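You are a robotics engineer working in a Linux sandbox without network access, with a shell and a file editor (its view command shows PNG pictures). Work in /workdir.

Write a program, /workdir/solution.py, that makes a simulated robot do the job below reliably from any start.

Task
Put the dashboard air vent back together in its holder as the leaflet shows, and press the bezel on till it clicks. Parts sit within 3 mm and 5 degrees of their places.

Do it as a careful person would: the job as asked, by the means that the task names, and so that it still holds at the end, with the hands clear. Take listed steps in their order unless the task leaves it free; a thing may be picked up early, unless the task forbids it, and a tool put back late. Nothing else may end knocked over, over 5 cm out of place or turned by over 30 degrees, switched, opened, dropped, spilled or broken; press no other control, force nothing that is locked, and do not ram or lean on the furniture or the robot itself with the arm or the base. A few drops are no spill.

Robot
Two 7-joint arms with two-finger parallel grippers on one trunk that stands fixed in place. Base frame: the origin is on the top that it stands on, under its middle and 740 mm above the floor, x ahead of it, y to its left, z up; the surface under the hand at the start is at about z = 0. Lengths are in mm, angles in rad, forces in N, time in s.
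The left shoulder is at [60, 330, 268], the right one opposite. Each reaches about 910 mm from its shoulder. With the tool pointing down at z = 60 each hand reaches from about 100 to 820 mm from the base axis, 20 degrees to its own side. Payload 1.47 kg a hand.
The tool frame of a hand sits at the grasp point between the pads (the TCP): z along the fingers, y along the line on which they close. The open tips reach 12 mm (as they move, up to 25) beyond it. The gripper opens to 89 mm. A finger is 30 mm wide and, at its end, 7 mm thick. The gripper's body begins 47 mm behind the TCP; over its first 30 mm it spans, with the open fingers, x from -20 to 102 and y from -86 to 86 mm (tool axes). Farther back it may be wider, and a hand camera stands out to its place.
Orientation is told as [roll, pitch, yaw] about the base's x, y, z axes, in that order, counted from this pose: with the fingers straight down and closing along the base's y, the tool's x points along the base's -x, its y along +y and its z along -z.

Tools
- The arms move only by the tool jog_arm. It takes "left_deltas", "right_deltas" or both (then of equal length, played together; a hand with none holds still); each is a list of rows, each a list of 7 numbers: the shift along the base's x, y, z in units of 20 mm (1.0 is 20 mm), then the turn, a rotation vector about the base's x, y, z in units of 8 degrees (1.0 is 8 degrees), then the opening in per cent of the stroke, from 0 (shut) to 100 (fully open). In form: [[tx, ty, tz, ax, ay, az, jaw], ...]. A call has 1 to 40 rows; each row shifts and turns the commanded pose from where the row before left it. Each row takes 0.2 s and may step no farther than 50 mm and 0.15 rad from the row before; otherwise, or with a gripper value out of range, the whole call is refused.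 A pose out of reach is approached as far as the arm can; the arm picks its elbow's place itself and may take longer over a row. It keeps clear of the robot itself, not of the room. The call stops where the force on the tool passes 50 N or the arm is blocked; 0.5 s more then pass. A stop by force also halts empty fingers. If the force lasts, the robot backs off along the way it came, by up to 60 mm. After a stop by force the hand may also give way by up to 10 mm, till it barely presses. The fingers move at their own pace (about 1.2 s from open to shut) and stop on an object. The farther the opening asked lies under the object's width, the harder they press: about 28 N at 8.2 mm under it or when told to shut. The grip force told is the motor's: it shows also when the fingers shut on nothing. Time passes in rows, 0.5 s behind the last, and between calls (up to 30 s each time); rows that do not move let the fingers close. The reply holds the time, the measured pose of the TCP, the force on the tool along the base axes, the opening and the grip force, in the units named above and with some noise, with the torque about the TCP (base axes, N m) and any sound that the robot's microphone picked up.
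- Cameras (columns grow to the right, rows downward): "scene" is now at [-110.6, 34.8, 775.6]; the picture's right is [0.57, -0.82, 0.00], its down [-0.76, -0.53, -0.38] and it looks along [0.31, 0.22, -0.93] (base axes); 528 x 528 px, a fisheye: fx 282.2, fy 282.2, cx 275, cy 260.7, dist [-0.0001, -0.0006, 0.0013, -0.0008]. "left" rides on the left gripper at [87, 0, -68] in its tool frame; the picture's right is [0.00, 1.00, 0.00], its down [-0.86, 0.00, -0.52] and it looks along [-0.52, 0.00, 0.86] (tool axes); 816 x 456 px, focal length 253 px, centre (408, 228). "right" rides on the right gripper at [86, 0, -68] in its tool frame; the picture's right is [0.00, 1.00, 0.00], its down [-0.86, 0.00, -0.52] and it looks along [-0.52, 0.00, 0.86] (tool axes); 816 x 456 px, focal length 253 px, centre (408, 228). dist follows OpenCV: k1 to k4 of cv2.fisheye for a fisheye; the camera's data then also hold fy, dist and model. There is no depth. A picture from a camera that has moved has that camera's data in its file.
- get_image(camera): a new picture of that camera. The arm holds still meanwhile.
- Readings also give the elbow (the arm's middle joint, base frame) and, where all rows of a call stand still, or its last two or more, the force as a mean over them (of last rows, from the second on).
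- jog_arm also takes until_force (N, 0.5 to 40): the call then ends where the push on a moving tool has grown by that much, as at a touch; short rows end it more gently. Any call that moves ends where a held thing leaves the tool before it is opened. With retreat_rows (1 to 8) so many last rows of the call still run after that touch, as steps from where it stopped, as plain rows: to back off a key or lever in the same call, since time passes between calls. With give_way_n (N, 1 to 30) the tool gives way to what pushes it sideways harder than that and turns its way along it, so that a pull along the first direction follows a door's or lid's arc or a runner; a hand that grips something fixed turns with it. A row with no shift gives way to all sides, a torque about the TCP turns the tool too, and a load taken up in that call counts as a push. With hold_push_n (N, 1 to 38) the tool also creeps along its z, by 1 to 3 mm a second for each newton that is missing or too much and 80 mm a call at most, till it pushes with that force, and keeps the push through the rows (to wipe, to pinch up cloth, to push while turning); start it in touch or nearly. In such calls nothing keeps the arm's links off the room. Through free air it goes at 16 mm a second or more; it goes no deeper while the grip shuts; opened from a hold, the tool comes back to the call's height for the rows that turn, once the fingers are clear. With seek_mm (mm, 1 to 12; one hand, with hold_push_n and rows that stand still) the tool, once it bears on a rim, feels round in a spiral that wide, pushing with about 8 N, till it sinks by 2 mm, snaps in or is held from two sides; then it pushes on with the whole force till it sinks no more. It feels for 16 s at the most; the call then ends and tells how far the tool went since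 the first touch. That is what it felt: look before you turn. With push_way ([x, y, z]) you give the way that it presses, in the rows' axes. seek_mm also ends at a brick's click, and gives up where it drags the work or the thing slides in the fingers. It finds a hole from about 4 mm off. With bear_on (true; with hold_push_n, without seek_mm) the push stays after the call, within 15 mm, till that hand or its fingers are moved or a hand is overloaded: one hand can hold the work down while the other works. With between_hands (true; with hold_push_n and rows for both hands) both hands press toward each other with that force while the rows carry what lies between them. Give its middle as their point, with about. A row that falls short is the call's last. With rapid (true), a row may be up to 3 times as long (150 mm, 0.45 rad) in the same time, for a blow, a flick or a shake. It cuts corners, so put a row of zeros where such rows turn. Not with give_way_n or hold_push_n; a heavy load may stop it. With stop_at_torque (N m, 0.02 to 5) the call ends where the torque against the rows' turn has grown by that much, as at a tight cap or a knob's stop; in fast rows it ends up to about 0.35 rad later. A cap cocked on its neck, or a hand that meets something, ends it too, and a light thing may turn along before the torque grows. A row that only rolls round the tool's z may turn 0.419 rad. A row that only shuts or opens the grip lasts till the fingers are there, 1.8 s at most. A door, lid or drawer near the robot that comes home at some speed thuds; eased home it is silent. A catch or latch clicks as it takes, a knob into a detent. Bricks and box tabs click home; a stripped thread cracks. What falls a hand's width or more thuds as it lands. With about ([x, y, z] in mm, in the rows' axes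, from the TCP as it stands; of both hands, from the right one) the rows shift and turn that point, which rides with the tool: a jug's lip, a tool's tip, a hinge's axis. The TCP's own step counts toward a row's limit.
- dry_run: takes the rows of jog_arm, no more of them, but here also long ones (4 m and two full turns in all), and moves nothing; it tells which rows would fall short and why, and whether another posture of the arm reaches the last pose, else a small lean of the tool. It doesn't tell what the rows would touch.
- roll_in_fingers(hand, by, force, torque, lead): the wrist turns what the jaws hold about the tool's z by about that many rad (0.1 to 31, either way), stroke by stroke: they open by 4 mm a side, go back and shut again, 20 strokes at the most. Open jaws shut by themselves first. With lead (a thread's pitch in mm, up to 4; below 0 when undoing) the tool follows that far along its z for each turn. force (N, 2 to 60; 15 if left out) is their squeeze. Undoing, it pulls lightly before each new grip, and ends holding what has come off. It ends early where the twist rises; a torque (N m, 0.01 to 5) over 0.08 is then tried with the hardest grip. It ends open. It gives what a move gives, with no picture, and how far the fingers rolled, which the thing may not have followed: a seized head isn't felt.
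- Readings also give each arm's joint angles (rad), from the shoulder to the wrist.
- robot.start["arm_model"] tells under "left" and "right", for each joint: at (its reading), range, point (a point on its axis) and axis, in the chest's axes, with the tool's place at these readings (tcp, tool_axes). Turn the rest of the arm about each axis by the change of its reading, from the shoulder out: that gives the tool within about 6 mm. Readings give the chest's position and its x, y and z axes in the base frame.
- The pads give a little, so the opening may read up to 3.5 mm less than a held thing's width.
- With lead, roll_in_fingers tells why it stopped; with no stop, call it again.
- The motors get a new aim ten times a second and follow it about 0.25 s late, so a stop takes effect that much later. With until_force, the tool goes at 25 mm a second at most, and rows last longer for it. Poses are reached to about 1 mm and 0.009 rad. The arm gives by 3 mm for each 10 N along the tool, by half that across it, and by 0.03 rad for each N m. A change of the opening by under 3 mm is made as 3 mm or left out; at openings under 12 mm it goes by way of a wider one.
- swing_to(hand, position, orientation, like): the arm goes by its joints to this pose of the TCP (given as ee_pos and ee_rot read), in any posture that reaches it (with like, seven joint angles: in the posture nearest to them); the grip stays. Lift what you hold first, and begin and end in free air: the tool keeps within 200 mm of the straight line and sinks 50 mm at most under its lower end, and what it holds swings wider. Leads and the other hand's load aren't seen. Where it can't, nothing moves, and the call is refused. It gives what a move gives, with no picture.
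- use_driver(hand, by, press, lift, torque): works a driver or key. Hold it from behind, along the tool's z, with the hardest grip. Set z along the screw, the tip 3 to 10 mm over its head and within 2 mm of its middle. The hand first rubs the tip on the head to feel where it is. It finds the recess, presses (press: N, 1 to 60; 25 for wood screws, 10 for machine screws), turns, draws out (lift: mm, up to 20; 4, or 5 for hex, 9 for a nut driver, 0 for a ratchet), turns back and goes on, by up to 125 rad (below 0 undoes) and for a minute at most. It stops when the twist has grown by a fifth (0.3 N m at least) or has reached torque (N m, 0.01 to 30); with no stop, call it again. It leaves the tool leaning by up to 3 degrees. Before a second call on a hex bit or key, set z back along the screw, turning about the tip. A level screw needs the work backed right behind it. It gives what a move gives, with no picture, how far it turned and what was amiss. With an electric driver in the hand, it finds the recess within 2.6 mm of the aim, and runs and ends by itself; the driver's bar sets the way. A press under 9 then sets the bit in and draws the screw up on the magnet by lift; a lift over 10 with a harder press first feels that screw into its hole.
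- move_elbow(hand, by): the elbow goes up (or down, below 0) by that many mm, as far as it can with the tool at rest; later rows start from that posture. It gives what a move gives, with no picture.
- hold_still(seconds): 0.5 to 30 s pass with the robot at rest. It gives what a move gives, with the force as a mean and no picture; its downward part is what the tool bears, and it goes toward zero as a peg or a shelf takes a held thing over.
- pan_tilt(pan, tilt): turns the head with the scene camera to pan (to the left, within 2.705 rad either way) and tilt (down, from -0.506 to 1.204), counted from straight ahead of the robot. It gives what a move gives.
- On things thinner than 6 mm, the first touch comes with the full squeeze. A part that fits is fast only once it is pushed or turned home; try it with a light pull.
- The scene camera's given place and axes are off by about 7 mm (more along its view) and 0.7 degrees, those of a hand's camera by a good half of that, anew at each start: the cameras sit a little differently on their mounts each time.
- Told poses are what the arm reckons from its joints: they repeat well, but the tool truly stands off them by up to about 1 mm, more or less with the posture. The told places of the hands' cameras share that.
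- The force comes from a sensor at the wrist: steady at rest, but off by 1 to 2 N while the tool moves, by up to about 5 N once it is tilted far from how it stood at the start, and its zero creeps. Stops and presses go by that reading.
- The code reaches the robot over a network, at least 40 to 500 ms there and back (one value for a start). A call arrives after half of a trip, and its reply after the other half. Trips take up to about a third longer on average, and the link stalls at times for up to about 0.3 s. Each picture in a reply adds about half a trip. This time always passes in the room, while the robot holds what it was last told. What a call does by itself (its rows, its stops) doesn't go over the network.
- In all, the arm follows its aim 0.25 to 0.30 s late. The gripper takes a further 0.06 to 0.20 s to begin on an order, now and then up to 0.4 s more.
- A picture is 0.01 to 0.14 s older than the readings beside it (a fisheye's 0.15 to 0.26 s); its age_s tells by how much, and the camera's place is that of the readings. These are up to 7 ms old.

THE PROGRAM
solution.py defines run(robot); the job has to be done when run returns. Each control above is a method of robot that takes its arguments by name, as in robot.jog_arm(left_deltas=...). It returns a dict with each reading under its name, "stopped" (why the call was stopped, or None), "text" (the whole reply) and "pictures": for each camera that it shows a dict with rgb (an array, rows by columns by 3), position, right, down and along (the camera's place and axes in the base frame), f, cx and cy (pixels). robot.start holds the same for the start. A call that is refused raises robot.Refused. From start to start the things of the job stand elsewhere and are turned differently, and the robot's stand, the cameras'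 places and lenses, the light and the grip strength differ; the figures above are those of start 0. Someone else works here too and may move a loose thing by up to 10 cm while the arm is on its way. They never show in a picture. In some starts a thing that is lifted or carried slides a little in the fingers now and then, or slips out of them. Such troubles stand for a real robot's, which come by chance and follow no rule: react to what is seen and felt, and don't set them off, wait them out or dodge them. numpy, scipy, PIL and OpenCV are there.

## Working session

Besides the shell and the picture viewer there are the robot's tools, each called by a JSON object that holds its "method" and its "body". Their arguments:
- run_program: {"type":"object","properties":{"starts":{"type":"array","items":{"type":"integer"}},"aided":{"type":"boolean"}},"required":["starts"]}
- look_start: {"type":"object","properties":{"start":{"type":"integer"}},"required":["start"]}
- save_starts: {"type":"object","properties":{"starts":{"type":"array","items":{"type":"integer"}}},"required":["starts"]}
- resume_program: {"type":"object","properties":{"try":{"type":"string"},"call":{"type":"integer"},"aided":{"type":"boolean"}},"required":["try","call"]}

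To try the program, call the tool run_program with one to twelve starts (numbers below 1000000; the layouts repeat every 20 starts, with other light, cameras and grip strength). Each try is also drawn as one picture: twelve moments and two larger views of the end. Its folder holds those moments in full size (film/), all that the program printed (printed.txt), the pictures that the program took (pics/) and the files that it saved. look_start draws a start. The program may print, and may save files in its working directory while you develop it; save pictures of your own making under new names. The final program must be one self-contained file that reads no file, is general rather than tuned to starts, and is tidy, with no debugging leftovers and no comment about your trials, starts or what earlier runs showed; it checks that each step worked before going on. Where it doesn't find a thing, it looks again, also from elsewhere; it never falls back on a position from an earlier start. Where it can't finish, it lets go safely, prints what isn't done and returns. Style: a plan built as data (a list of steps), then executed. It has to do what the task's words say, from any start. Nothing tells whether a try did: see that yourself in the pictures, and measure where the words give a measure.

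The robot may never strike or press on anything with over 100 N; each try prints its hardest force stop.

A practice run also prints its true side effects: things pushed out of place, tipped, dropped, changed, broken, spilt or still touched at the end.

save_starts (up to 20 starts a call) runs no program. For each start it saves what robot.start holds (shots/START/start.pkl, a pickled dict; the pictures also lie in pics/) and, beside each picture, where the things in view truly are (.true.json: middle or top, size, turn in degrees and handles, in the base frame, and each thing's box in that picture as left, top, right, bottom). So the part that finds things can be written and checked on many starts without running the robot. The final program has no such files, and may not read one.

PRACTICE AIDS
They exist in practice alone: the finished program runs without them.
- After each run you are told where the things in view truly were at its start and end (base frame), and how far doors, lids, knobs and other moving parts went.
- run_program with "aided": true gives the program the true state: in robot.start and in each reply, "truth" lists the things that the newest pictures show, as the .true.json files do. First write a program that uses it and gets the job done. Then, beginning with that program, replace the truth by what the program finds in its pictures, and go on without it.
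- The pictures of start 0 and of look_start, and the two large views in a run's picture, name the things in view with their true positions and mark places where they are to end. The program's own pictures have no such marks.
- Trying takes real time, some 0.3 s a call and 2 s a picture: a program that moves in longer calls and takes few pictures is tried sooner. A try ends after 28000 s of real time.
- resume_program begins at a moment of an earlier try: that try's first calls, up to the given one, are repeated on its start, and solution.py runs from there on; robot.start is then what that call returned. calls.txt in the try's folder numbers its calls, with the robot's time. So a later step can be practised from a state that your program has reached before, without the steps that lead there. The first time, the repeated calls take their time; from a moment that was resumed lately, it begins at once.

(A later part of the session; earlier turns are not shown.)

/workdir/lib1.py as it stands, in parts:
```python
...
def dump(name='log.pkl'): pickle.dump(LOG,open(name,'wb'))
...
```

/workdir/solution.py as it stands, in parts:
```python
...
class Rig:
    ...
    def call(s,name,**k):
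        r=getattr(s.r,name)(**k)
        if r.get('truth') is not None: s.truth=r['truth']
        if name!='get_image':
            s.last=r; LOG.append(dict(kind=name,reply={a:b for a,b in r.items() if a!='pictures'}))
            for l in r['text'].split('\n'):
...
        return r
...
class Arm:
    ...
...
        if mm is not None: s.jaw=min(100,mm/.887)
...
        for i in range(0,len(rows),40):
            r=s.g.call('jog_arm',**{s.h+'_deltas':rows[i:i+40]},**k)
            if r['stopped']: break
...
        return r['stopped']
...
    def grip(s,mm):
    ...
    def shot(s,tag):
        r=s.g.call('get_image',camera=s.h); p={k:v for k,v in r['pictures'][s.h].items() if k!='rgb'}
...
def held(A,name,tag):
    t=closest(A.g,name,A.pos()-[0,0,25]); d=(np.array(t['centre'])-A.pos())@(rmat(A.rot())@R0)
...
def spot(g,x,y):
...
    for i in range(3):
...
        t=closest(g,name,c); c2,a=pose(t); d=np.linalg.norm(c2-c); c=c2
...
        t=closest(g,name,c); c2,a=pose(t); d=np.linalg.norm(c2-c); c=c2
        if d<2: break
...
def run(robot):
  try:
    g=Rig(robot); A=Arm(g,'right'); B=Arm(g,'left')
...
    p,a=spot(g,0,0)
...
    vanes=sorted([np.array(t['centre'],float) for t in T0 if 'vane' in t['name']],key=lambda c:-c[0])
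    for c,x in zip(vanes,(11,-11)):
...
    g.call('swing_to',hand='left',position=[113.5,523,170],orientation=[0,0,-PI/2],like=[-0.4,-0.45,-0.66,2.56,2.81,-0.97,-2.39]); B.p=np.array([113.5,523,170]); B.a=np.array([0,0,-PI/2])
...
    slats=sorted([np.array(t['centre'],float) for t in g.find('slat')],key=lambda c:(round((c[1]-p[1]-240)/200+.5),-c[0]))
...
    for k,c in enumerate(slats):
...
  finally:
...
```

{"method": "run_program", "body": {"starts": [17,3,6], "aided": true}}

```text
start 17: the program ran to its end; ended at 45 s after 30 calls; force stops 0; side effects: none; picture: runs/012_start17/film.png
truly, at the start (base frame, mm): silver slat middle [208.0, 439.0, 15.0], turned -101.0 degrees; silver slat middle [252.0, 430.0, 15.0], turned -101.0 degrees; silver slat middle [296.0, 422.0, 15.0], turned -101.0 degrees; silver slat middle [192.0, 357.0, 15.0], turned -101.0 degrees; silver slat middle [236.0, 348.0, 15.0], turned -101.0 degrees; silver slat middle [280.0, 339.0, 15.0], turned -101.0 degrees; white vane middle [187.0, -76.0, 15.0], turned -90.0 degrees; white vane middle [227.0, -76.0, 15.0], turned -90.0 degrees; red thumb wheel middle [209.0, -194.0, 22.0], turned -90.0 degrees; black bezel middle [301.0, -110.0, 11.0], turned -90.0 degrees; air vent leaflet middle [550.0, 95.0, 133.0], turned -86.0 degrees; vent housing middle [250.0, 150.0, 51.0], turned -90.0 degrees; vent holder middle [250.0, 150.0, 19.0], turned -90.0 degrees; grey parts tray middle [255.0, -110.0, 7.0], turned -90.0 degrees; garage door section middle [826.0, 39.0, 427.0], turned to -0.0 degrees (shut 0.0, open 95.0)
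truly, at the end (base frame, mm): silver slat middle [208.0, 439.0, 15.0], turned -101.0 degrees; silver slat middle [252.0, 430.0, 15.0], turned -101.0 degrees; silver slat middle [296.0, 422.0, 15.0], turned -101.0 degrees; silver slat middle [192.0, 357.0, 15.0], turned -101.0 degrees; silver slat middle [236.0, 348.0, 15.0], turned -101.0 degrees; silver slat middle [280.0, 339.0, 15.0], turned -101.0 degrees; white vane middle [187.0, -76.0, 15.0], turned -90.0 degrees; white vane middle [227.0, -76.0, 15.0], turned -90.0 degrees; red thumb wheel middle [209.0, -194.0, 22.0], turned -90.0 degrees; black bezel middle [301.0, -110.0, 11.0], turned -90.0 degrees; blue parts tray middle [244.0, 389.0, 6.0], turned -101.0 degrees; vent holder middle [250.0, 150.0, 19.0], turned -90.0 degrees; vent housing middle [250.0, 150.0, 51.0], turned -90.0 degrees; grey parts tray middle [255.0, -110.0, 7.0], turned -90.0 degrees; teal towel middle [504.0, -395.0, 20.0], its own corners [[523.0, -391.0, 1.0], [574.0, -454.0, 1.0], [517.0, -434.0, 51.0], [437.0, -300.0, 1.0]], 29% lying open; air vent leaflet middle [550.0, 95.0, 133.0], turned -86.0 degrees
truly, parts that move: garage door section turns from 0 (shut) to 95 (open) degrees: -0 at the start, -0 to -0 on the way, -0 at the end
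87 -0.51 -1.55]
grip 32.3 [192.5 356.8  51.9] [-0.    0.   -1.77] [ 0.44 -0.28 -0.48  2.9   2.87 -0.51 -1.55] [ 37.  368.  562.1] ["left hand out of reach, approached as far as the arm can: row 4 (row 4: the arm would meet the robot's body; short by 3.0 mm and 0.0 rad)"]
      short left [192. 357. 130.] [191.8 356.8 141.6] [ 0.    0.   -1.77] [ 0.37 -0.59 -0.35  2.81  2.89 -0.91 -1.54]
swing housing 36.6 [250.  149.7 139.7] [ 0.   -0.   -3.14] [ 1.73 -0.1  -0.92  2.38  3.04 -0.82 -2.25] [101. 322. 563.] []
swing tray 39.3 [191.6 357.  129.8] [ 0.    0.   -1.76] [ 0.34 -0.56 -0.35  2.82  2.9  -0.86 -1.57] [-41.  384.1 542.9] []
  dry [192, 357, 40] [0, 0, -1.763] left hand would fall short: row 18, 19, 20 (row 18: the arm would meet the robot's body; short by 3.0 mm and 0.0 rad; no clear posture reaches the last pose from here; it does with the tool turned by [0.052, 0.262, 0.0] rad about the base axes)
  dry [185, 345, 40] [0, 0, -1.763] left hand would fall short: row 14, 15, 16, 17, 18, 19, 20 (row 14: the arm would meet the robot's body; short by 5.0 mm and 0.0 rad; no clear posture reaches the last pose from here; it does with the tool turned by [0.052, 0.262, 0.0] rad about the base axes)
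  dry [175, 357, 40] [0, 0, -1.763] left hand would fall short: row 10, 11, 12, 13, 14, 15, 16, 17, 18, 19, 20 (row 10: the arm would meet the robot's body; short by 5.0 mm and 0.0 rad; no clear posture reaches the last pose from here; it does with the tool turned by [0.105, 0.506, 0.0] rad about the base axes)
  dry [190, 335, 40] [0, 0, -1.763] left hand would fall short: row 15, 16, 17, 18, 19, 20 (row 15: the arm would meet the robot's body; short by 4.0 mm and 0.0 rad; no clear posture reaches the last pose from here; it does with the tool turned by [0.052, 0.262, 0.0] rad about the base axes)
  dry [165, 380, 40] [0, 0, -1.763] left hand would fall short: row 12, 13, 14, 15, 16, 17, 18, 19, 20 (row 12: the arm would meet the robot's body; short by 5.0 mm and 0.0 rad; no clear posture reaches the last pose from here; it does with the tool turned by [0.052, 0.262, 0.0] rad about the base axes)
      short left [192. 357.  40.] [191.7 357.5  51.9] [ 0.    0.   -1.76] [ 0.39 -0.28 -0.46  2.91  2.88 -0.5  -1.59]
grip 44.5 [191.7 357.5  51.9] [ 0.    0.   -1.76] [ 0.39 -0.28 -0.46  2.91  2.88 -0.5  -1.59] [ 35.1 364.9 563.1] ["left hand out of reach, approached as far as the arm can: row 9 (row 9: the arm would meet the robot's body; short by 10.0 mm and 0.0 rad)"]

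start 3: the program ran to its end; ended at 35 s after 30 calls; force stops 0; side effects: none; picture: runs/012_start3/film.png
truly, at the start (base frame, mm): silver slat middle [193.0, 437.0, 15.0], turned -86.0 degrees; silver slat middle [238.0, 440.0, 15.0], turned -86.0 degrees; silver slat middle [283.0, 443.0, 15.0], turned -86.0 degrees; silver slat middle [198.0, 353.0, 15.0], turned -86.0 degrees; silver slat middle [243.0, 356.0, 15.0], turned -86.0 degrees; silver slat middle [288.0, 359.0, 15.0], turned -86.0 degrees; white vane middle [187.0, -88.0, 15.0], turned -89.0 degrees; white vane middle [227.0, -88.0, 15.0], turned -89.0 degrees; red thumb wheel middle [210.0, -206.0, 22.0], turned -89.0 degrees; black bezel middle [301.0, -121.0, 11.0], turned -89.0 degrees; air vent leaflet middle [551.0, 147.0, 133.0], turned -85.0 degrees; vent housing middle [250.0, 150.0, 51.0], turned -90.0 degrees; vent holder middle [250.0, 150.0, 19.0], turned -90.0 degrees; grey parts tray middle [255.0, -122.0, 7.0], turned -89.0 degrees; garage door section middle [826.0, 39.0, 427.0], turned to -0.0 degrees (shut 0.0, open 95.0)
truly, at the end (base frame, mm): silver slat middle [193.0, 437.0, 15.0], turned -86.0 degrees; silver slat middle [238.0, 440.0, 15.0], turned -86.0 degrees; silver slat middle [283.0, 443.0, 15.0], turned -86.0 degrees; silver slat middle [198.0, 353.0, 15.0], turned -86.0 degrees; silver slat middle [243.0, 356.0, 15.0], turned -86.0 degrees; silver slat middle [288.0, 359.0, 15.0], turned -86.0 degrees; white vane middle [187.0, -88.0, 15.0], turned -89.0 degrees; white vane middle [227.0, -88.0, 15.0], turned -89.0 degrees; red thumb wheel middle [210.0, -206.0, 22.0], turned -89.0 degrees; black bezel middle [301.0, -121.0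, 11.0], turned -89.0 degrees; blue parts tray middle [240.0, 398.0, 6.0], turned -86.0 degrees; vent holder middle [250.0, 150.0, 19.0], turned -90.0 degrees; vent housing middle [250.0, 150.0, 51.0], turned -90.0 degrees; grey parts tray middle [255.0, -122.0, 7.0], turned -89.0 degrees; teal towel middle [504.0, -395.0, 20.0], its own corners [[523.0, -391.0, 1.0], [574.0, -454.0, 1.0], [517.0, -434.0, 51.0], [437.0, -300.0, 1.0]], 29% lying open; air vent leaflet middle [551.0, 147.0, 133.0], turned -85.0 degrees
truly, parts that move: garage door section turns from 0 (shut) to 95 (open) degrees: -0 at the start, -0 to -0 on the way, -0 at the end
   2.88 -0.51 -1.56]
grip 25.6 [192.9 355.6  52.4] [ 0.    0.   -1.76] [ 0.42 -0.28 -0.47  2.9   2.88 -0.51 -1.56] [ 37.1 366.9 562.9] ["left hand out of reach, approached as far as the arm can: row 4 (row 4: the arm would meet the robot's body; short by 3.0 mm and 0.0 rad)"]
      short left [192. 357. 130.] [192.2 356.3 142.1] [ 0.    0.   -1.76] [ 0.37 -0.59 -0.35  2.81  2.89 -0.91 -1.54]
swing housing 29.5 [250.3 149.2 139.7] [-0.   -0.   -3.14] [ 1.74 -0.1  -0.92  2.38  3.04 -0.83 -2.25] [100.8 320.  563.3] []
swing tray 31.9 [192.1 356.2 130.2] [ 0.    0.   -1.76] [ 0.34 -0.55 -0.35  2.82  2.9  -0.86 -1.57] [-38.8 384.1 543. ] []
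  dry [192, 357, 40] [0, 0, -1.763] left hand would fall short: row 18, 19, 20 (row 18: the arm would meet the robot's body; short by 3.0 mm and 0.0 rad; no clear posture reaches the last pose from here; it does with the tool turned by [0.052, 0.262, 0.0] rad about the base axes)
  dry [185, 345, 40] [0, 0, -1.763] left hand would fall short: row 14, 15, 16, 17, 18, 19, 20 (row 14: the arm would meet the robot's body; short by 4.0 mm and 0.0 rad; no clear posture reaches the last pose from here; it does with the tool turned by [0.052, 0.262, 0.0] rad about the base axes)
  dry [175, 357, 40] [0, 0, -1.763] left hand would fall short: row 10, 11, 12, 13, 14, 15, 16, 17, 18, 19, 20 (row 10: the arm would meet the robot's body; short by 5.0 mm and 0.0 rad; no clear posture reaches the last pose from here; it does with the tool turned by [0.105, 0.506, 0.0] rad about the base axes)
  dry [190, 335, 40] [0, 0, -1.763] left hand would fall short: row 17, 18, 19, 20 (row 17: the arm would meet the robot's body; short by 5.0 mm and 0.0 rad; no clear posture reaches the last pose from here; it does with the tool turned by [0.052, 0.262, 0.0] rad about the base axes)
  dry [165, 380, 40] [0, 0, -1.763] left hand would fall short: row 12, 13, 14, 15, 16, 17, 18, 19, 20 (row 12: the arm would meet the robot's body; short by 5.0 mm and 0.0 rad; no clear posture reaches the last pose from here; it does with the tool turned by [0.052, 0.262, 0.0] rad about the base axes)
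      short left [192. 357.  40.] [191.9 356.4  52.8] [ 0.   -0.   -1.76] [ 0.4  -0.28 -0.46  2.9   2.89 -0.51 -1.59]
grip 35.1 [191.9 356.4  52.8] [ 0.   -0.   -1.76] [ 0.4  -0.28 -0.46  2.9   2.89 -0.51 -1.59] [ 35.1 364.9 563.2] ["left hand out of reach, approached as far as the arm can: row 9 (row 9: the arm would meet the robot's body; short by 10.0 mm and 0.0 rad)"]

start 6: the program ran to its end; ended at 47 s after 30 calls; force stops 0; side effects: none; picture: runs/012_start6/film.png
truly, at the start (base frame, mm): silver slat middle [190.0, 422.0, 15.0], turned -78.0 degrees; silver slat middle [234.0, 431.0, 15.0], turned -78.0 degrees; silver slat middle [279.0, 441.0, 15.0], turned -78.0 degrees; silver slat middle [208.0, 340.0, 15.0], turned -78.0 degrees; silver slat middle [252.0, 349.0, 15.0], turned -78.0 degrees; silver slat middle [296.0, 358.0, 15.0], turned -78.0 degrees; white vane middle [187.0, -76.0, 15.0], turned -90.0 degrees; white vane middle [227.0, -76.0, 15.0], turned -90.0 degrees; red thumb wheel middle [209.0, -194.0, 22.0], turned -90.0 degrees; black bezel middle [301.0, -110.0, 11.0], turned -90.0 degrees; air vent leaflet middle [544.0, 159.0, 133.0], turned -98.0 degrees; vent housing middle [250.0, 150.0, 51.0], turned -90.0 degrees; grey parts tray middle [255.0, -110.0, 7.0], turned -90.0 degrees; vent holder middle [250.0, 150.0, 19.0], turned -90.0 degrees; garage door section middle [826.0, 39.0, 427.0], turned to -0.0 degrees (shut 0.0, open 95.0)
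truly, at the end (base frame, mm): silver slat middle [190.0, 422.0, 15.0], turned -78.0 degrees; silver slat middle [234.0, 431.0, 15.0], turned -78.0 degrees; silver slat middle [279.0, 441.0, 15.0], turned -78.0 degrees; silver slat middle [208.0, 340.0, 15.0], turned -78.0 degrees; silver slat middle [252.0, 349.0, 15.0], turned -78.0 degrees; silver slat middle [296.0, 358.0, 15.0], turned -78.0 degrees; white vane middle [187.0, -76.0, 15.0], turned -90.0 degrees; white vane middle [227.0, -76.0, 15.0], turned -90.0 degrees; red thumb wheel middle [209.0, -194.0, 22.0], turned -90.0 degrees; black bezel middle [301.0, -110.0, 11.0], turned -90.0 degrees; blue parts tray middle [243.0, 390.0, 6.0], turned -78.0 degrees; vent holder middle [250.0, 150.0, 19.0], turned -90.0 degrees; vent housing middle [250.0, 150.0, 51.0], turned -90.0 degrees; grey parts tray middle [255.0, -110.0, 7.0], turned -90.0 degrees; teal towel middle [503.0, -395.0, 20.0], its own corners [[523.0, -391.0, 1.0], [573.0, -454.0, 1.0], [517.0, -434.0, 51.0], [436.0, -300.0, 1.0]], 29% lying open; air vent leaflet middle [544.0, 159.0, 133.0], turned -98.0 degrees
truly, parts that move: garage door section turns from 0 (shut) to 95 (open) degrees: -0 at the start, -0 to -0 on the way, -0 at the end
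 [ 0.42 -0.28 -0.47  2.9   2.88 -0.5  -1.57]
grip 33.7 [192.5 356.1  51.3] [ 0.   -0.   -1.76] [ 0.42 -0.28 -0.47  2.9   2.88 -0.5  -1.57] [ 37.9 366.1 562.9] ["left hand out of reach, approached as far as the arm can: row 5 (row 5: the arm would meet the robot's body; short by 4.0 mm and 0.0 rad)"]
      short left [192. 357. 130.] [192.5 356.4 140.1] [ 0.   -0.   -1.76] [ 0.36 -0.58 -0.35  2.81  2.9  -0.9  -1.55]
swing housing 38.2 [250.7 149.2 139.8] [ 0.    0.   -3.15] [ 1.72 -0.1  -0.91  2.38  3.03 -0.82 -2.25] [101.1 322.2 563.2] []
swing tray 41.0 [192.  356.8 129.8] [ 0.    0.   -1.76] [ 0.34 -0.56 -0.35  2.82  2.9  -0.86 -1.57] [-40.  383.9 542.9] []
  dry [192, 357, 40] [0, 0, -1.763] left hand would fall short: row 19, 20 (row 19: the arm would meet the robot's body; short by 4.0 mm and 0.0 rad; no clear posture reaches the last pose from here; it does with the tool turned by [0.052, 0.262, 0.0] rad about the base axes)
  dry [185, 345, 40] [0, 0, -1.763] left hand would fall short: row 16, 17, 18, 19, 20 (row 16: the arm would meet the robot's body; short by 5.0 mm and 0.0 rad; no clear posture reaches the last pose from here; it does with the tool turned by [0.052, 0.262, 0.0] rad about the base axes)
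  dry [175, 357, 40] [0, 0, -1.763] left hand would fall short: row 11, 12, 13, 14, 15, 16, 17, 18, 19, 20 (row 11: the arm would meet the robot's body; short by 3.0 mm and 0.0 rad; no clear posture reaches the last pose from here; it does with the tool turned by [0.105, 0.506, 0.0] rad about the base axes)
  dry [190, 335, 40] [0, 0, -1.763] left hand would fall short: row 18, 19, 20 (row 18: the arm would meet the robot's body; short by 5.0 mm and 0.0 rad; no clear posture reaches the last pose from here; it does with the tool turned by [0.052, 0.262, 0.0] rad about the base axes)
  dry [165, 380, 40] [0, 0, -1.763] left hand would fall short: row 13, 14, 15, 16, 17, 18, 19, 20 (row 13: the arm would meet the robot's body; short by 5.0 mm and 0.0 rad; no clear posture reaches the last pose from here; it does with the tool turned by [0.052, 0.262, 0.0] rad about the base axes)
      short left [192. 357.  40.] [192.2 356.9  51.3] [ 0.    0.   -1.76] [ 0.39 -0.28 -0.45  2.91  2.88 -0.5  -1.58]
grip 46.3 [192.2 356.9  51.3] [ 0.    0.   -1.76] [ 0.39 -0.28 -0.45  2.91  2.88 -0.5  -1.58] [ 36.9 364.9 563.1] ["left hand out of reach, approached as far as the arm can: row 9 (row 9: the arm would meet the robot's body; short by 10.0 mm and 0.0 rad)"]
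```

```bash
cd /workdir; cat runs/012_start17/printed.txt | cut -c1-330; for d in runs/01[2-4]*; do stat -c '%n %y' $d/solution.py $d/printed.txt; tail -1 $d/calls.txt; done
```

```text
swing 10.4 [113.3 522.8 169.8] [-0.    0.01 -1.57] [-0.35 -0.48 -0.69  2.57  2.77 -0.98 -2.34] [-45.  327.8 547. ] []
housing 17.4 [250.2 129.8 140.2] [-0.    0.   -3.14] [ 2.06 -0.05 -1.21  2.33  3.07 -0.83 -2.24] [101.9 304.  561.9] []
tray 20.9 [249.8 380.  159.9] [-0.   -0.   -1.57] [ 0.96 -0.62 -0.85  2.62  2.61 -1.03 -1.06] [ 12.1 468.8 526.9] []
over 22.2 [192.6 356.4 129.9] [ 0.    0.01 -1.76] [ 0.91 -0.77 -0.66  2.87  2.6  -0.99 -1.04] [-21.  487.1 508. ] []
  dry [192, 357, 40] [0, 0, -1.763] left hand would fall short: row 18, 19, 20 (row 18: the arm would meet the robot's body; short by 3.0 mm and 0.0 rad; no clear posture reaches the last pose from here; it does with the tool turned by [0.052, 0.262, 0.0] rad about the base axes)
  dry [185, 345, 40] [0, 0, -1.763] left hand would fall short: row 14, 15, 16, 17, 18, 19, 20 (row 14: the arm would meet the robot's body; short by 5.0 mm and 0.0 rad; no clear posture reaches the last pose from here; it does with the tool turned by [0.052, 0.262, 0.0] rad about the base axes)
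  dry [175, 357, 40] [0, 0, -1.763] left hand would fall short: row 10, 11, 12, 13, 14, 15, 16, 17, 18, 19, 20 (row 10: the arm would meet the robot's body; short by 5.0 mm and 0.0 rad; no clear posture reaches the last pose from here; it does with the tool turned by [0.105, 0.506, 0.0] rad about the base axes)
elbow up 25.3 [192.6 356.9 129.9] [ 0.    0.   -1.77] [ 0.38 -0.56 -0.37  2.82  2.88 -0.86 -1.54] [-39.  389.1 543. ] ['left hand out of reach, approached as far as the arm can: row 1']
  dry [192, 357, 40] [0, 0, -1.763] left hand would fall short: row 18, 19, 20 (row 18: the arm would meet the robot's body; short by 3.0 mm and 0.0 rad; no clear posture reaches the last pose from here; it does with the tool turned by [0.052, 0.262, 0.0] rad about the base axes)
  dry [185, 345, 40] [0, 0, -1.763] left hand would fall short: row 14, 15, 16, 17, 18, 19, 20 (row 14: the arm would meet the robot's body; short by 5.0 mm and 0.0 rad; no clear posture reaches the last pose from here; it does with the tool turned by [0.052, 0.262, 0.0] rad about the base axes)
  dry [175, 357, 40] [0, 0, -1.763] left hand would fall short: row 10, 11, 12, 13, 14, 15, 16, 17, 18, 19, 20 (row 10: the arm would meet the robot's body; short by 5.0 mm and 0.0 rad; no clear posture reaches the last pose from here; it does with the tool turned by [0.105, 0.506, 0.0] rad about the base axes)
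  dry [190, 335, 40] [0, 0, -1.763] left hand would fall short: row 16, 17, 18, 19, 20 (row 16: the arm would meet the robot's body; short by 5.0 mm and 0.0 rad; no clear posture reaches the last pose from here; it does with the tool turned by [0.052, 0.262, 0.0] rad about the base axes)
  dry [165, 380, 40] [0, 0, -1.763] left hand would fall short: row 12, 13, 14, 15, 16, 17, 18, 19, 20 (row 12: the arm would meet the robot's body; short by 5.0 mm and 0.0 rad; no clear posture reaches the last pose from here; it does with the tool turned by [0.052, 0.262, 0.0] rad about the base axes)
  dry [192, 357, 40] [0, 0, -1.4] left hand would fall short: row 18, 19, 20 (row 18: the arm would meet the robot's body; short by 4.0 mm and 0.017 rad; no clear posture reaches the last pose from here; it does with the tool turned by [-0.052, 0.262, 0.0] rad about the base axes)
  dry [185, 345, 40] [0, 0, -1.4] left hand would fall short: row 8, 9, 10, 11, 12, 13, 14, 15, 16, 17, 18, 19, 20 (row 8: the arm would meet the robot's body; short by 3.0 mm and 0.017 rad; no clear posture reaches the last pose from here; it does with the tool turned by [-0.052, 0.262, 0.0] rad about the base axes)
  dry [190, 335, 40] [0, 0, -1.4] left hand would fall short: row 10, 11, 12, 13, 14, 15, 16, 17, 18, 19, 20 (row 10: the arm would meet the robot's body; short by 5.0 mm and 0.017 rad; no clear posture reaches the last pose from here; it does with the tool turned by [-0.052, 0.262, 0.0] rad about the base axes)
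hover 30.5 [191.7 356.5  65.7] [-0.    0.   -1.77] [ 0.42 -0.35 -0.45  2.9   2.86 -0.58 -1.54] [ 19.1 373.  560. ] []
      short left [192. 357.  40.] [192.5 356.8  51.9] [-0.    0.   -1.77] [ 0.44 -0.28 -0.48  2.9   2.87 -0.51 -1.55]
grip 32.3 [192.5 356.8  51.9] [-0.    0.   -1.77] [ 0.44 -0.28 -0.48  2.9   2.87 -0.51 -1.55] [ 37.  368.  562.1] ["left hand out of reach, approached as far as the arm can: row 4 (row 4: the arm would meet the robot's body; short by 3.0 mm and 0.0 rad)"]
      short left [192. 357. 130.] [191.8 356.8 141.6] [ 0.    0.   -1.77] [ 0.37 -0.59 -0.35  2.81  2.89 -0.91 -1.54]
swing housing 36.6 [250.  149.7 139.7] [ 0.   -0.   -3.14] [ 1.73 -0.1  -0.92  2.38  3.04 -0.82 -2.25] [101. 322. 563.] []
swing tray 39.3 [191.6 357.  129.8] [ 0.    0.   -1.76] [ 0.34 -0.56 -0.35  2.82  2.9  -0.86 -1.57] [-41.  384.1 542.9] []
  dry [192, 357, 40] [0, 0, -1.763] left hand would fall short: row 18, 19, 20 (row 18: the arm would meet the robot's body; short by 3.0 mm and 0.0 rad; no clear posture reaches the last pose from here; it does with the tool turned by [0.052, 0.262, 0.0] rad about the base axes)
  dry [185, 345, 40] [0, 0, -1.763] left hand would fall short: row 14, 15, 16, 17, 18, 19, 20 (row 14: the arm would meet the robot's body; short by 5.0 mm and 0.0 rad; no clear posture reaches the last pose from here; it does with the tool turned by [0.052, 0.262, 0.0] rad about the base axes)
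  dry [175, 357, 40] [0, 0, -1.763] left hand would fall short: row 10, 11, 12, 13, 14, 15, 16, 17, 18, 19, 20 (row 10: the arm would meet the robot's body; short by 5.0 mm and 0.0 rad; no clear posture reaches the last pose from here; it does with the tool turned by [0.105, 0.506, 0.0] rad about the base axes)
  dry [190, 335, 40] [0, 0, -1.763] left hand would fall short: row 15, 16, 17, 18, 19, 20 (row 15: the arm would meet the robot's body; short by 4.0 mm and 0.0 rad; no clear posture reaches the last pose from here; it does with the tool turned by [0.052, 0.262, 0.0] rad about the base axes)
  dry [165, 380, 40] [0, 0, -1.763] left hand would fall short: row 12, 13, 14, 15, 16, 17, 18, 19, 20 (row 12: the arm would meet the robot's body; short by 5.0 mm and 0.0 rad; no clear posture reaches the last pose from here; it does with the tool turned by [0.052, 0.262, 0.0] rad about the base axes)
      short left [192. 357.  40.] [191.7 357.5  51.9] [ 0.    0.   -1.76] [ 0.39 -0.28 -0.46  2.91  2.88 -0.5  -1.59]
grip 44.5 [191.7 357.5  51.9] [ 0.    0.   -1.76] [ 0.39 -0.28 -0.46  2.91  2.88 -0.5  -1.59] [ 35.1 364.9 563.1] ["left hand out of reach, approached as far as the arm can: row 9 (row 9: the arm would meet the robot's body; short by 10.0 mm and 0.0 rad)"]
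runs/012_start17/solution.py 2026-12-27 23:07:12.540051872 +0000
runs/012_start17/printed.txt 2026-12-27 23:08:17.659669609 +0000
30 44.5 s jog_arm
runs/012_start3/solution.py 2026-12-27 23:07:12.748539781 +0000
runs/012_start3/printed.txt 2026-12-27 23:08:04.645146911 +0000
30 35.1 s jog_arm
runs/012_start6/solution.py 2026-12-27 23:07:11.937613991 +0000
runs/012_start6/printed.txt 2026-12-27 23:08:22.435780745 +0000
30 46.3 s jog_arm
```

```bash
cd /workdir && cat > aided2.py <<'EOF'
import numpy as np, pickle, math
from scipy.spatial.transform import Rotation as Rot
PI=math.pi
R0=np.diag([-1.,1.,-1.])
np.set_printoptions(precision=1,suppress=True,linewidth=200)
def rmat(rpy): return Rot.from_euler('xyz',rpy).as_matrix()
def near(a,ref,per): return a+per*round((ref-a)/per)
LOG=[]; OUT=[]
def say(*a): OUT.append(' '.join(str(x) for x in a))
class Rig:
    def __init__(s,robot): s.r=robot; s.last=robot.start; s.truth=robot.start.get('truth')
    def call(s,name,**k):
        r=getattr(s.r,name)(**k)
        if r.get('truth') is not None: s.truth=r['truth']
        if name!='get_image':
            s.last=r; LOG.append(dict(kind=name,reply={a:b for a,b in r.items() if a!='pictures'}))
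            for l in r['text'].split('\n'):
                if not l.startswith(('left_','right_','chest','head','time','left joints','right joints')): say('      !',r['time_s'],l[:90])
        else: LOG.append(None)
        return r
    def find(s,n): return [t for t in s.truth if n in t['name']]
class Arm:
    def __init__(s,rig,hand): s.g=rig; s.h=hand; s.jaw=100; s.a=np.zeros(3); s.sync()
    def rd(s,k): return np.array(s.g.last[s.h+'_'+k],float)
    def pos(s): return s.rd('ee_pos')
    def rot(s): a=s.rd('ee_rot'); a[2]=near(a[2],s.a[2],2*PI); return a
    def sync(s): s.a=s.rot(); s.p=s.pos()
    def rows(s,way):
        p0,a=s.p,s.a; rows=[]; track=[]
        for p,b,step in way:
            p=np.array(p,float); b=a if b is None else np.array([0,0,b] if np.isscalar(b) else b,float); d=p-p0
            n=max(1,math.ceil(np.linalg.norm(d)/step),math.ceil(np.linalg.norm(b-a)/0.14))
            for i in range(n):
                rv=Rot.from_matrix(rmat(a+(b-a)*(i+1)/n)@rmat(a+(b-a)*i/n).T).as_rotvec()
                rows.append(list(map(float,[*(d/n/20),*(np.degrees(rv)/8),s.jaw]))); track.append((p0+d*(i+1)/n,a+(b-a)*(i+1)/n))
            p0,a=p,b
        return rows,track
    def go(s,*way,mm=None,**k):
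        if mm is not None: s.jaw=min(100,mm/.887)
        rows,track=s.rows(way); p0=s.p
        for i in range(0,len(rows),40):
            r=s.g.call('jog_arm',**{s.h+'_deltas':rows[i:i+40]},**k)
            if r['stopped']: break
        s.p,s.a=track[-1]
        if r['stopped'] and "row's line" in r['stopped']: s.p=np.r_[s.p[:2],s.pos()[2]]
        elif r['stopped'] or 'out of reach' in r['text'] or np.linalg.norm(s.pos()-s.p)>3.5:
            s.a=min(track,key=lambda t:np.linalg.norm(t[0]-s.pos()))[1]; s.sync(); say('      resync',s.p,s.a)
        return r['stopped']
    def reach(s,*way): return 'every row' in s.g.r.dry_run(**{s.h+'_deltas':s.rows(way)[0]})['text']
    def grip(s,mm):
        s.jaw=min(100,mm/.887); s.g.call('jog_arm',**{s.h+'_deltas':[[0,0,0,0,0,0,s.jaw]]}); return float(s.rd('width'))
    def shot(s,tag):
        r=s.g.call('get_image',camera=s.h); p={k:v for k,v in r['pictures'][s.h].items() if k!='rgb'}
        p.update(kind='pic',tag=tag,hand=s.h,ee_pos=s.pos(),ee_rot=s.rot(),width=float(s.rd('width')),truth=r.get('truth'),q=s.rd('joint angles')); LOG[-1]=p
    def toward(s,p,gain=0.7): return np.r_[s.p[:2]+gain*(np.array(p[:2])-s.pos()[:2]),p[2]+gain*(s.p[2]-s.pos()[2])]
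def pose(t): return np.array(t['centre'],float),math.radians(t['yaw'])
def closest(g,name,p): return min(g.find(name),key=lambda t:np.linalg.norm(np.array(t['centre'])-p))
def held(A,name,tag):
    t=closest(A.g,name,A.pos()-[0,0,25]); d=(np.array(t['centre'])-A.pos())@(rmat(A.rot())@R0)
    say('   held',tag,d,'tilt',t.get('tilt'),'yaw',t.get('yaw'),'w',A.rd('width'),A.rd('finger_force')); return d
def spot(g,x,y):
    c,a=pose(g.find('housing')[0]); a+=PI/2
    return c[:2]+np.array([[math.cos(a),-math.sin(a)],[math.sin(a),math.cos(a)]])@[x,y],a
def pick(A,name,c,ref,dyaw,opening,zg,zh):
    g=A.g; t=closest(g,name,c); c,a=pose(t)
    for i in range(3):
        yaw=near(a+dyaw,ref,PI); A.go(([*A.p[:2],max(A.p[2],135)],None,40),([c[0],c[1],135],yaw,45),mm=opening); A.shot('over '+name)
        t=closest(g,name,c); c2,a=pose(t); d=np.linalg.norm(c2-c); c=c2
        if d>2: say('   MOVED',name,d,c,[(t['name'][-6:],t['centre'],t['yaw']) for t in g.truth if 'yaw' in t]); continue
        yaw=near(a+dyaw,ref,PI); A.go(([c[0],c[1],zh],yaw,25)); A.shot('hover '+name)
        t=closest(g,name,c); c2,a=pose(t); d=np.linalg.norm(c2-c); c=c2
        if d<2: break
        say('   MOVED LATE',name,d,c)
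    side=np.array([-math.sin(yaw),math.cos(yaw),0])
    for lean in (0,0.05,0.1,0.15,0.2):
        q=A.toward([c[0],c[1],zg])+side*math.sin(lean)*(zg-10); q[2]-=(1-math.cos(lean))*(zg-10)
        way=[(q+[0,0,18]+side*18*lean,[lean,0,yaw] if lean else None,10),(q,None,4)]
        if A.h=='right' or A.reach(*way,(q-[0,0,3],None,4)): break
        LOG.append(dict(kind='dry'))
    if A.h=='left': LOG.append(dict(kind='dry'))
    if lean: say('   LEAN',lean); A.go(way[0]); way=way[1:]
    st=A.go(*way,until_force=4); say('   at grip',A.pos()-[c[0],c[1],zg],st and 'STOP')
    w=A.grip(0); held(A,name,'gripped'); say('   F',A.rd('wrist_force'),A.rd('torque'))
    A.go((A.p+[0,0,14]+side*14*lean,None,7),([*A.p[:2],zh],yaw,12)); A.shot('lifted '+name); held(A,name,'lifted')
def place(A,name,xy,dyaw,zh,zmid,zend,zok,rel,z0):
    g=A.g; p,a=spot(g,*xy); yaw=a+dyaw
    def lost():
        if A.rd('width')>1: return False
        A.shot('lost'); say('   LOST',name,[(t['centre'],t['yaw'],t['tilt']) for t in g.find(name)]); return True
    if lost(): return
    st=A.go(([*A.p[:2],148],None,30),([*p,148],yaw,40),([*p,zh+6],yaw,10))
    if lost(): return
    A.shot('above '+name); d=held(A,name,'above'); dz=d[2]-z0 if abs(d[2]-z0)>1.3 else 0
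    p,a=spot(g,*xy); u=-np.array([math.cos(yaw),math.sin(yaw)])
    if abs(d[0])>1.5: p=p-d[0]*u
    if 'wheel' in name: u=np.array([-u[1],u[0]])
    for d in (0,1.2,-1.2,2.4,-2.4,3.6,-3.6):
        q=p+d*u; es=[]
        st=A.go((A.toward([*q,zmid+dz]),None,4),until_force=3)
        if not st:
            es.append(A.pos()[:2]-q)
            st=A.go((A.toward([*q,max(zend+dz,zend-1)],0.5),None,2),until_force=3)
        say('   down',d,es,A.pos()-[*q,0],st and 'STOP','F',A.rd('wrist_force')); held(A,name,'down')
        if A.pos()[2]<zok+dz or lost(): break
        A.shot('stuck '+name); A.go(([*A.p[:2],zh+dz],None,8))
    A.grip(rel); A.go((A.p+[0,0,12],None,6),([*A.p[:2],135],None,15)); A.shot('put '+name)
    t=closest(g,name,np.r_[p,65]); say('   PUT',name,np.array(t['centre'])-np.r_[spot(g,*xy)[0],0],t['yaw'],t['tilt'])
def press(A):
    p,a=spot(A.g,0,0); A.go(([*p,135],a-PI/2-1.017,20),([*p,112],None,8),mm=89); A.shot('press')
    A.go((A.toward([*p,98]),None,2),until_force=3); say('   touch',A.pos()); shift=np.zeros(2)
    for F in (10,16,21,26,30,34,38):
        rows=[[shift[0]/20/2,shift[1]/20/2,0,0,0,0,A.jaw]]*2+[[0,0,0,0,0,0,A.jaw]]*5
        r=A.g.call('jog_arm',right_deltas=[list(map(float,x)) for x in rows],hold_push_n=F); f=A.rd('wrist_force')
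        say('   push',F,shift,A.pos(),A.rot()*57.3,f,A.rd('torque')*100,A.rd('width'))
        if 'heard' in r['text'] or r['stopped']: break
        shift=f[:2]*0.3
    A.go((A.p+[0,0,30],None,8)); say('   up',A.pos()); A.sync(); A.go(([*p,140],None,20))
def run(robot):
  try:
    g=Rig(robot); A=Arm(g,'right'); B=Arm(g,'left')
    A.go(([230,40,270],0,45)); A.shot('survey'); T0=list(g.truth)
    p,a=spot(g,0,0)
    for dx,yaw in ((25,0),(-25,-PI),(0,-PI/2)): A.go(([p[0]+dx,p[1],130],yaw,45)); A.shot('cal')
    vanes=sorted([np.array(t['centre'],float) for t in T0 if 'vane' in t['name']],key=lambda c:-c[0])
    for c,x in zip(vanes,(11,-11)):
        say('VANE'); pick(A,'vane',c,-PI/2,0,13,40.5,66); place(A,'vane',(x,15),-PI/2,124,112,100.5,104.5,6,25.5)
    A.go(([p[0]-20,p[1],140],-PI,45),mm=89); A.shot('check vane')
    A.go(([290,p[1]-300,200],-PI/2,45))
    B.go(([167,715,220],0,45),mm=89)
    g.call('swing_to',hand='left',position=[113.5,523,170],orientation=[0,0,-PI/2],like=[-0.4,-0.45,-0.66,2.56,2.81,-0.97,-2.39]); B.p=np.array([113.5,523,170]); B.a=np.array([0,0,-PI/2])
    B.go(([230,480,200],None,45),([p[0],p[1]+230,200],None,45)); B.shot('survey')
    slats=sorted([np.array(t['centre'],float) for t in g.find('slat')],key=lambda c:(round((c[1]-p[1]-240)/200+.5),-c[0]))
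    for dx,dy,yaw in ((0,0,-PI/2),(-25,0,-PI)): B.go(([p[0]+dx,p[1]+dy,130],yaw,45)); B.shot('cal')
    for k,c in enumerate(slats):
        say('SLAT',k,c,B.rd('joint angles'))
        pick(B,'slat',c,-PI/2,0,13,40.5,66); place(B,'slat',(0,-37.5+21*k),-PI,124,112,100.5,104.5,6,25.5)
    B.go(([p[0],p[1]+10,135],-PI/2,45),mm=89); B.shot('check slat')
    B.go(([p[0]+20,p[1]+280,200],-PI/2,45))
    say('WHEEL'); A.shot('tray')
    pick(A,'wheel',pose(g.find('wheel')[0])[0],-PI,PI/2,22,53,80); place(A,'wheel',(0,-66),-PI,134,121,103,110,18,31)
    A.go(([p[0],p[1]-30,140],-PI/2,45),mm=89); A.shot('check wheel')
    say('BEZEL'); A.go(([280,p[1]-260,200],-PI/2,45)); A.shot('tray')
    pick(A,'bezel',pose(g.find('bezel')[0])[0],-PI/2,0,66,28.4,60); place(A,'bezel',(0,0),-PI/2,128,114,99,104,70,17.4)
    press(A); A.shot('end'); A.go(([p[0]-20,p[1],140],-PI,45)); A.shot('end')
    say([(t['name'][-5:],t['centre'],t['tilt']) for t in g.truth if 'tilt' in t])
  finally:
    pickle.dump(LOG,open('log.pkl','wb')); open('out.txt','w').write('\n'.join(OUT))
EOF
cp aided2.py solution.py; python3 -c "import solution"
```

```text
(no output)
```

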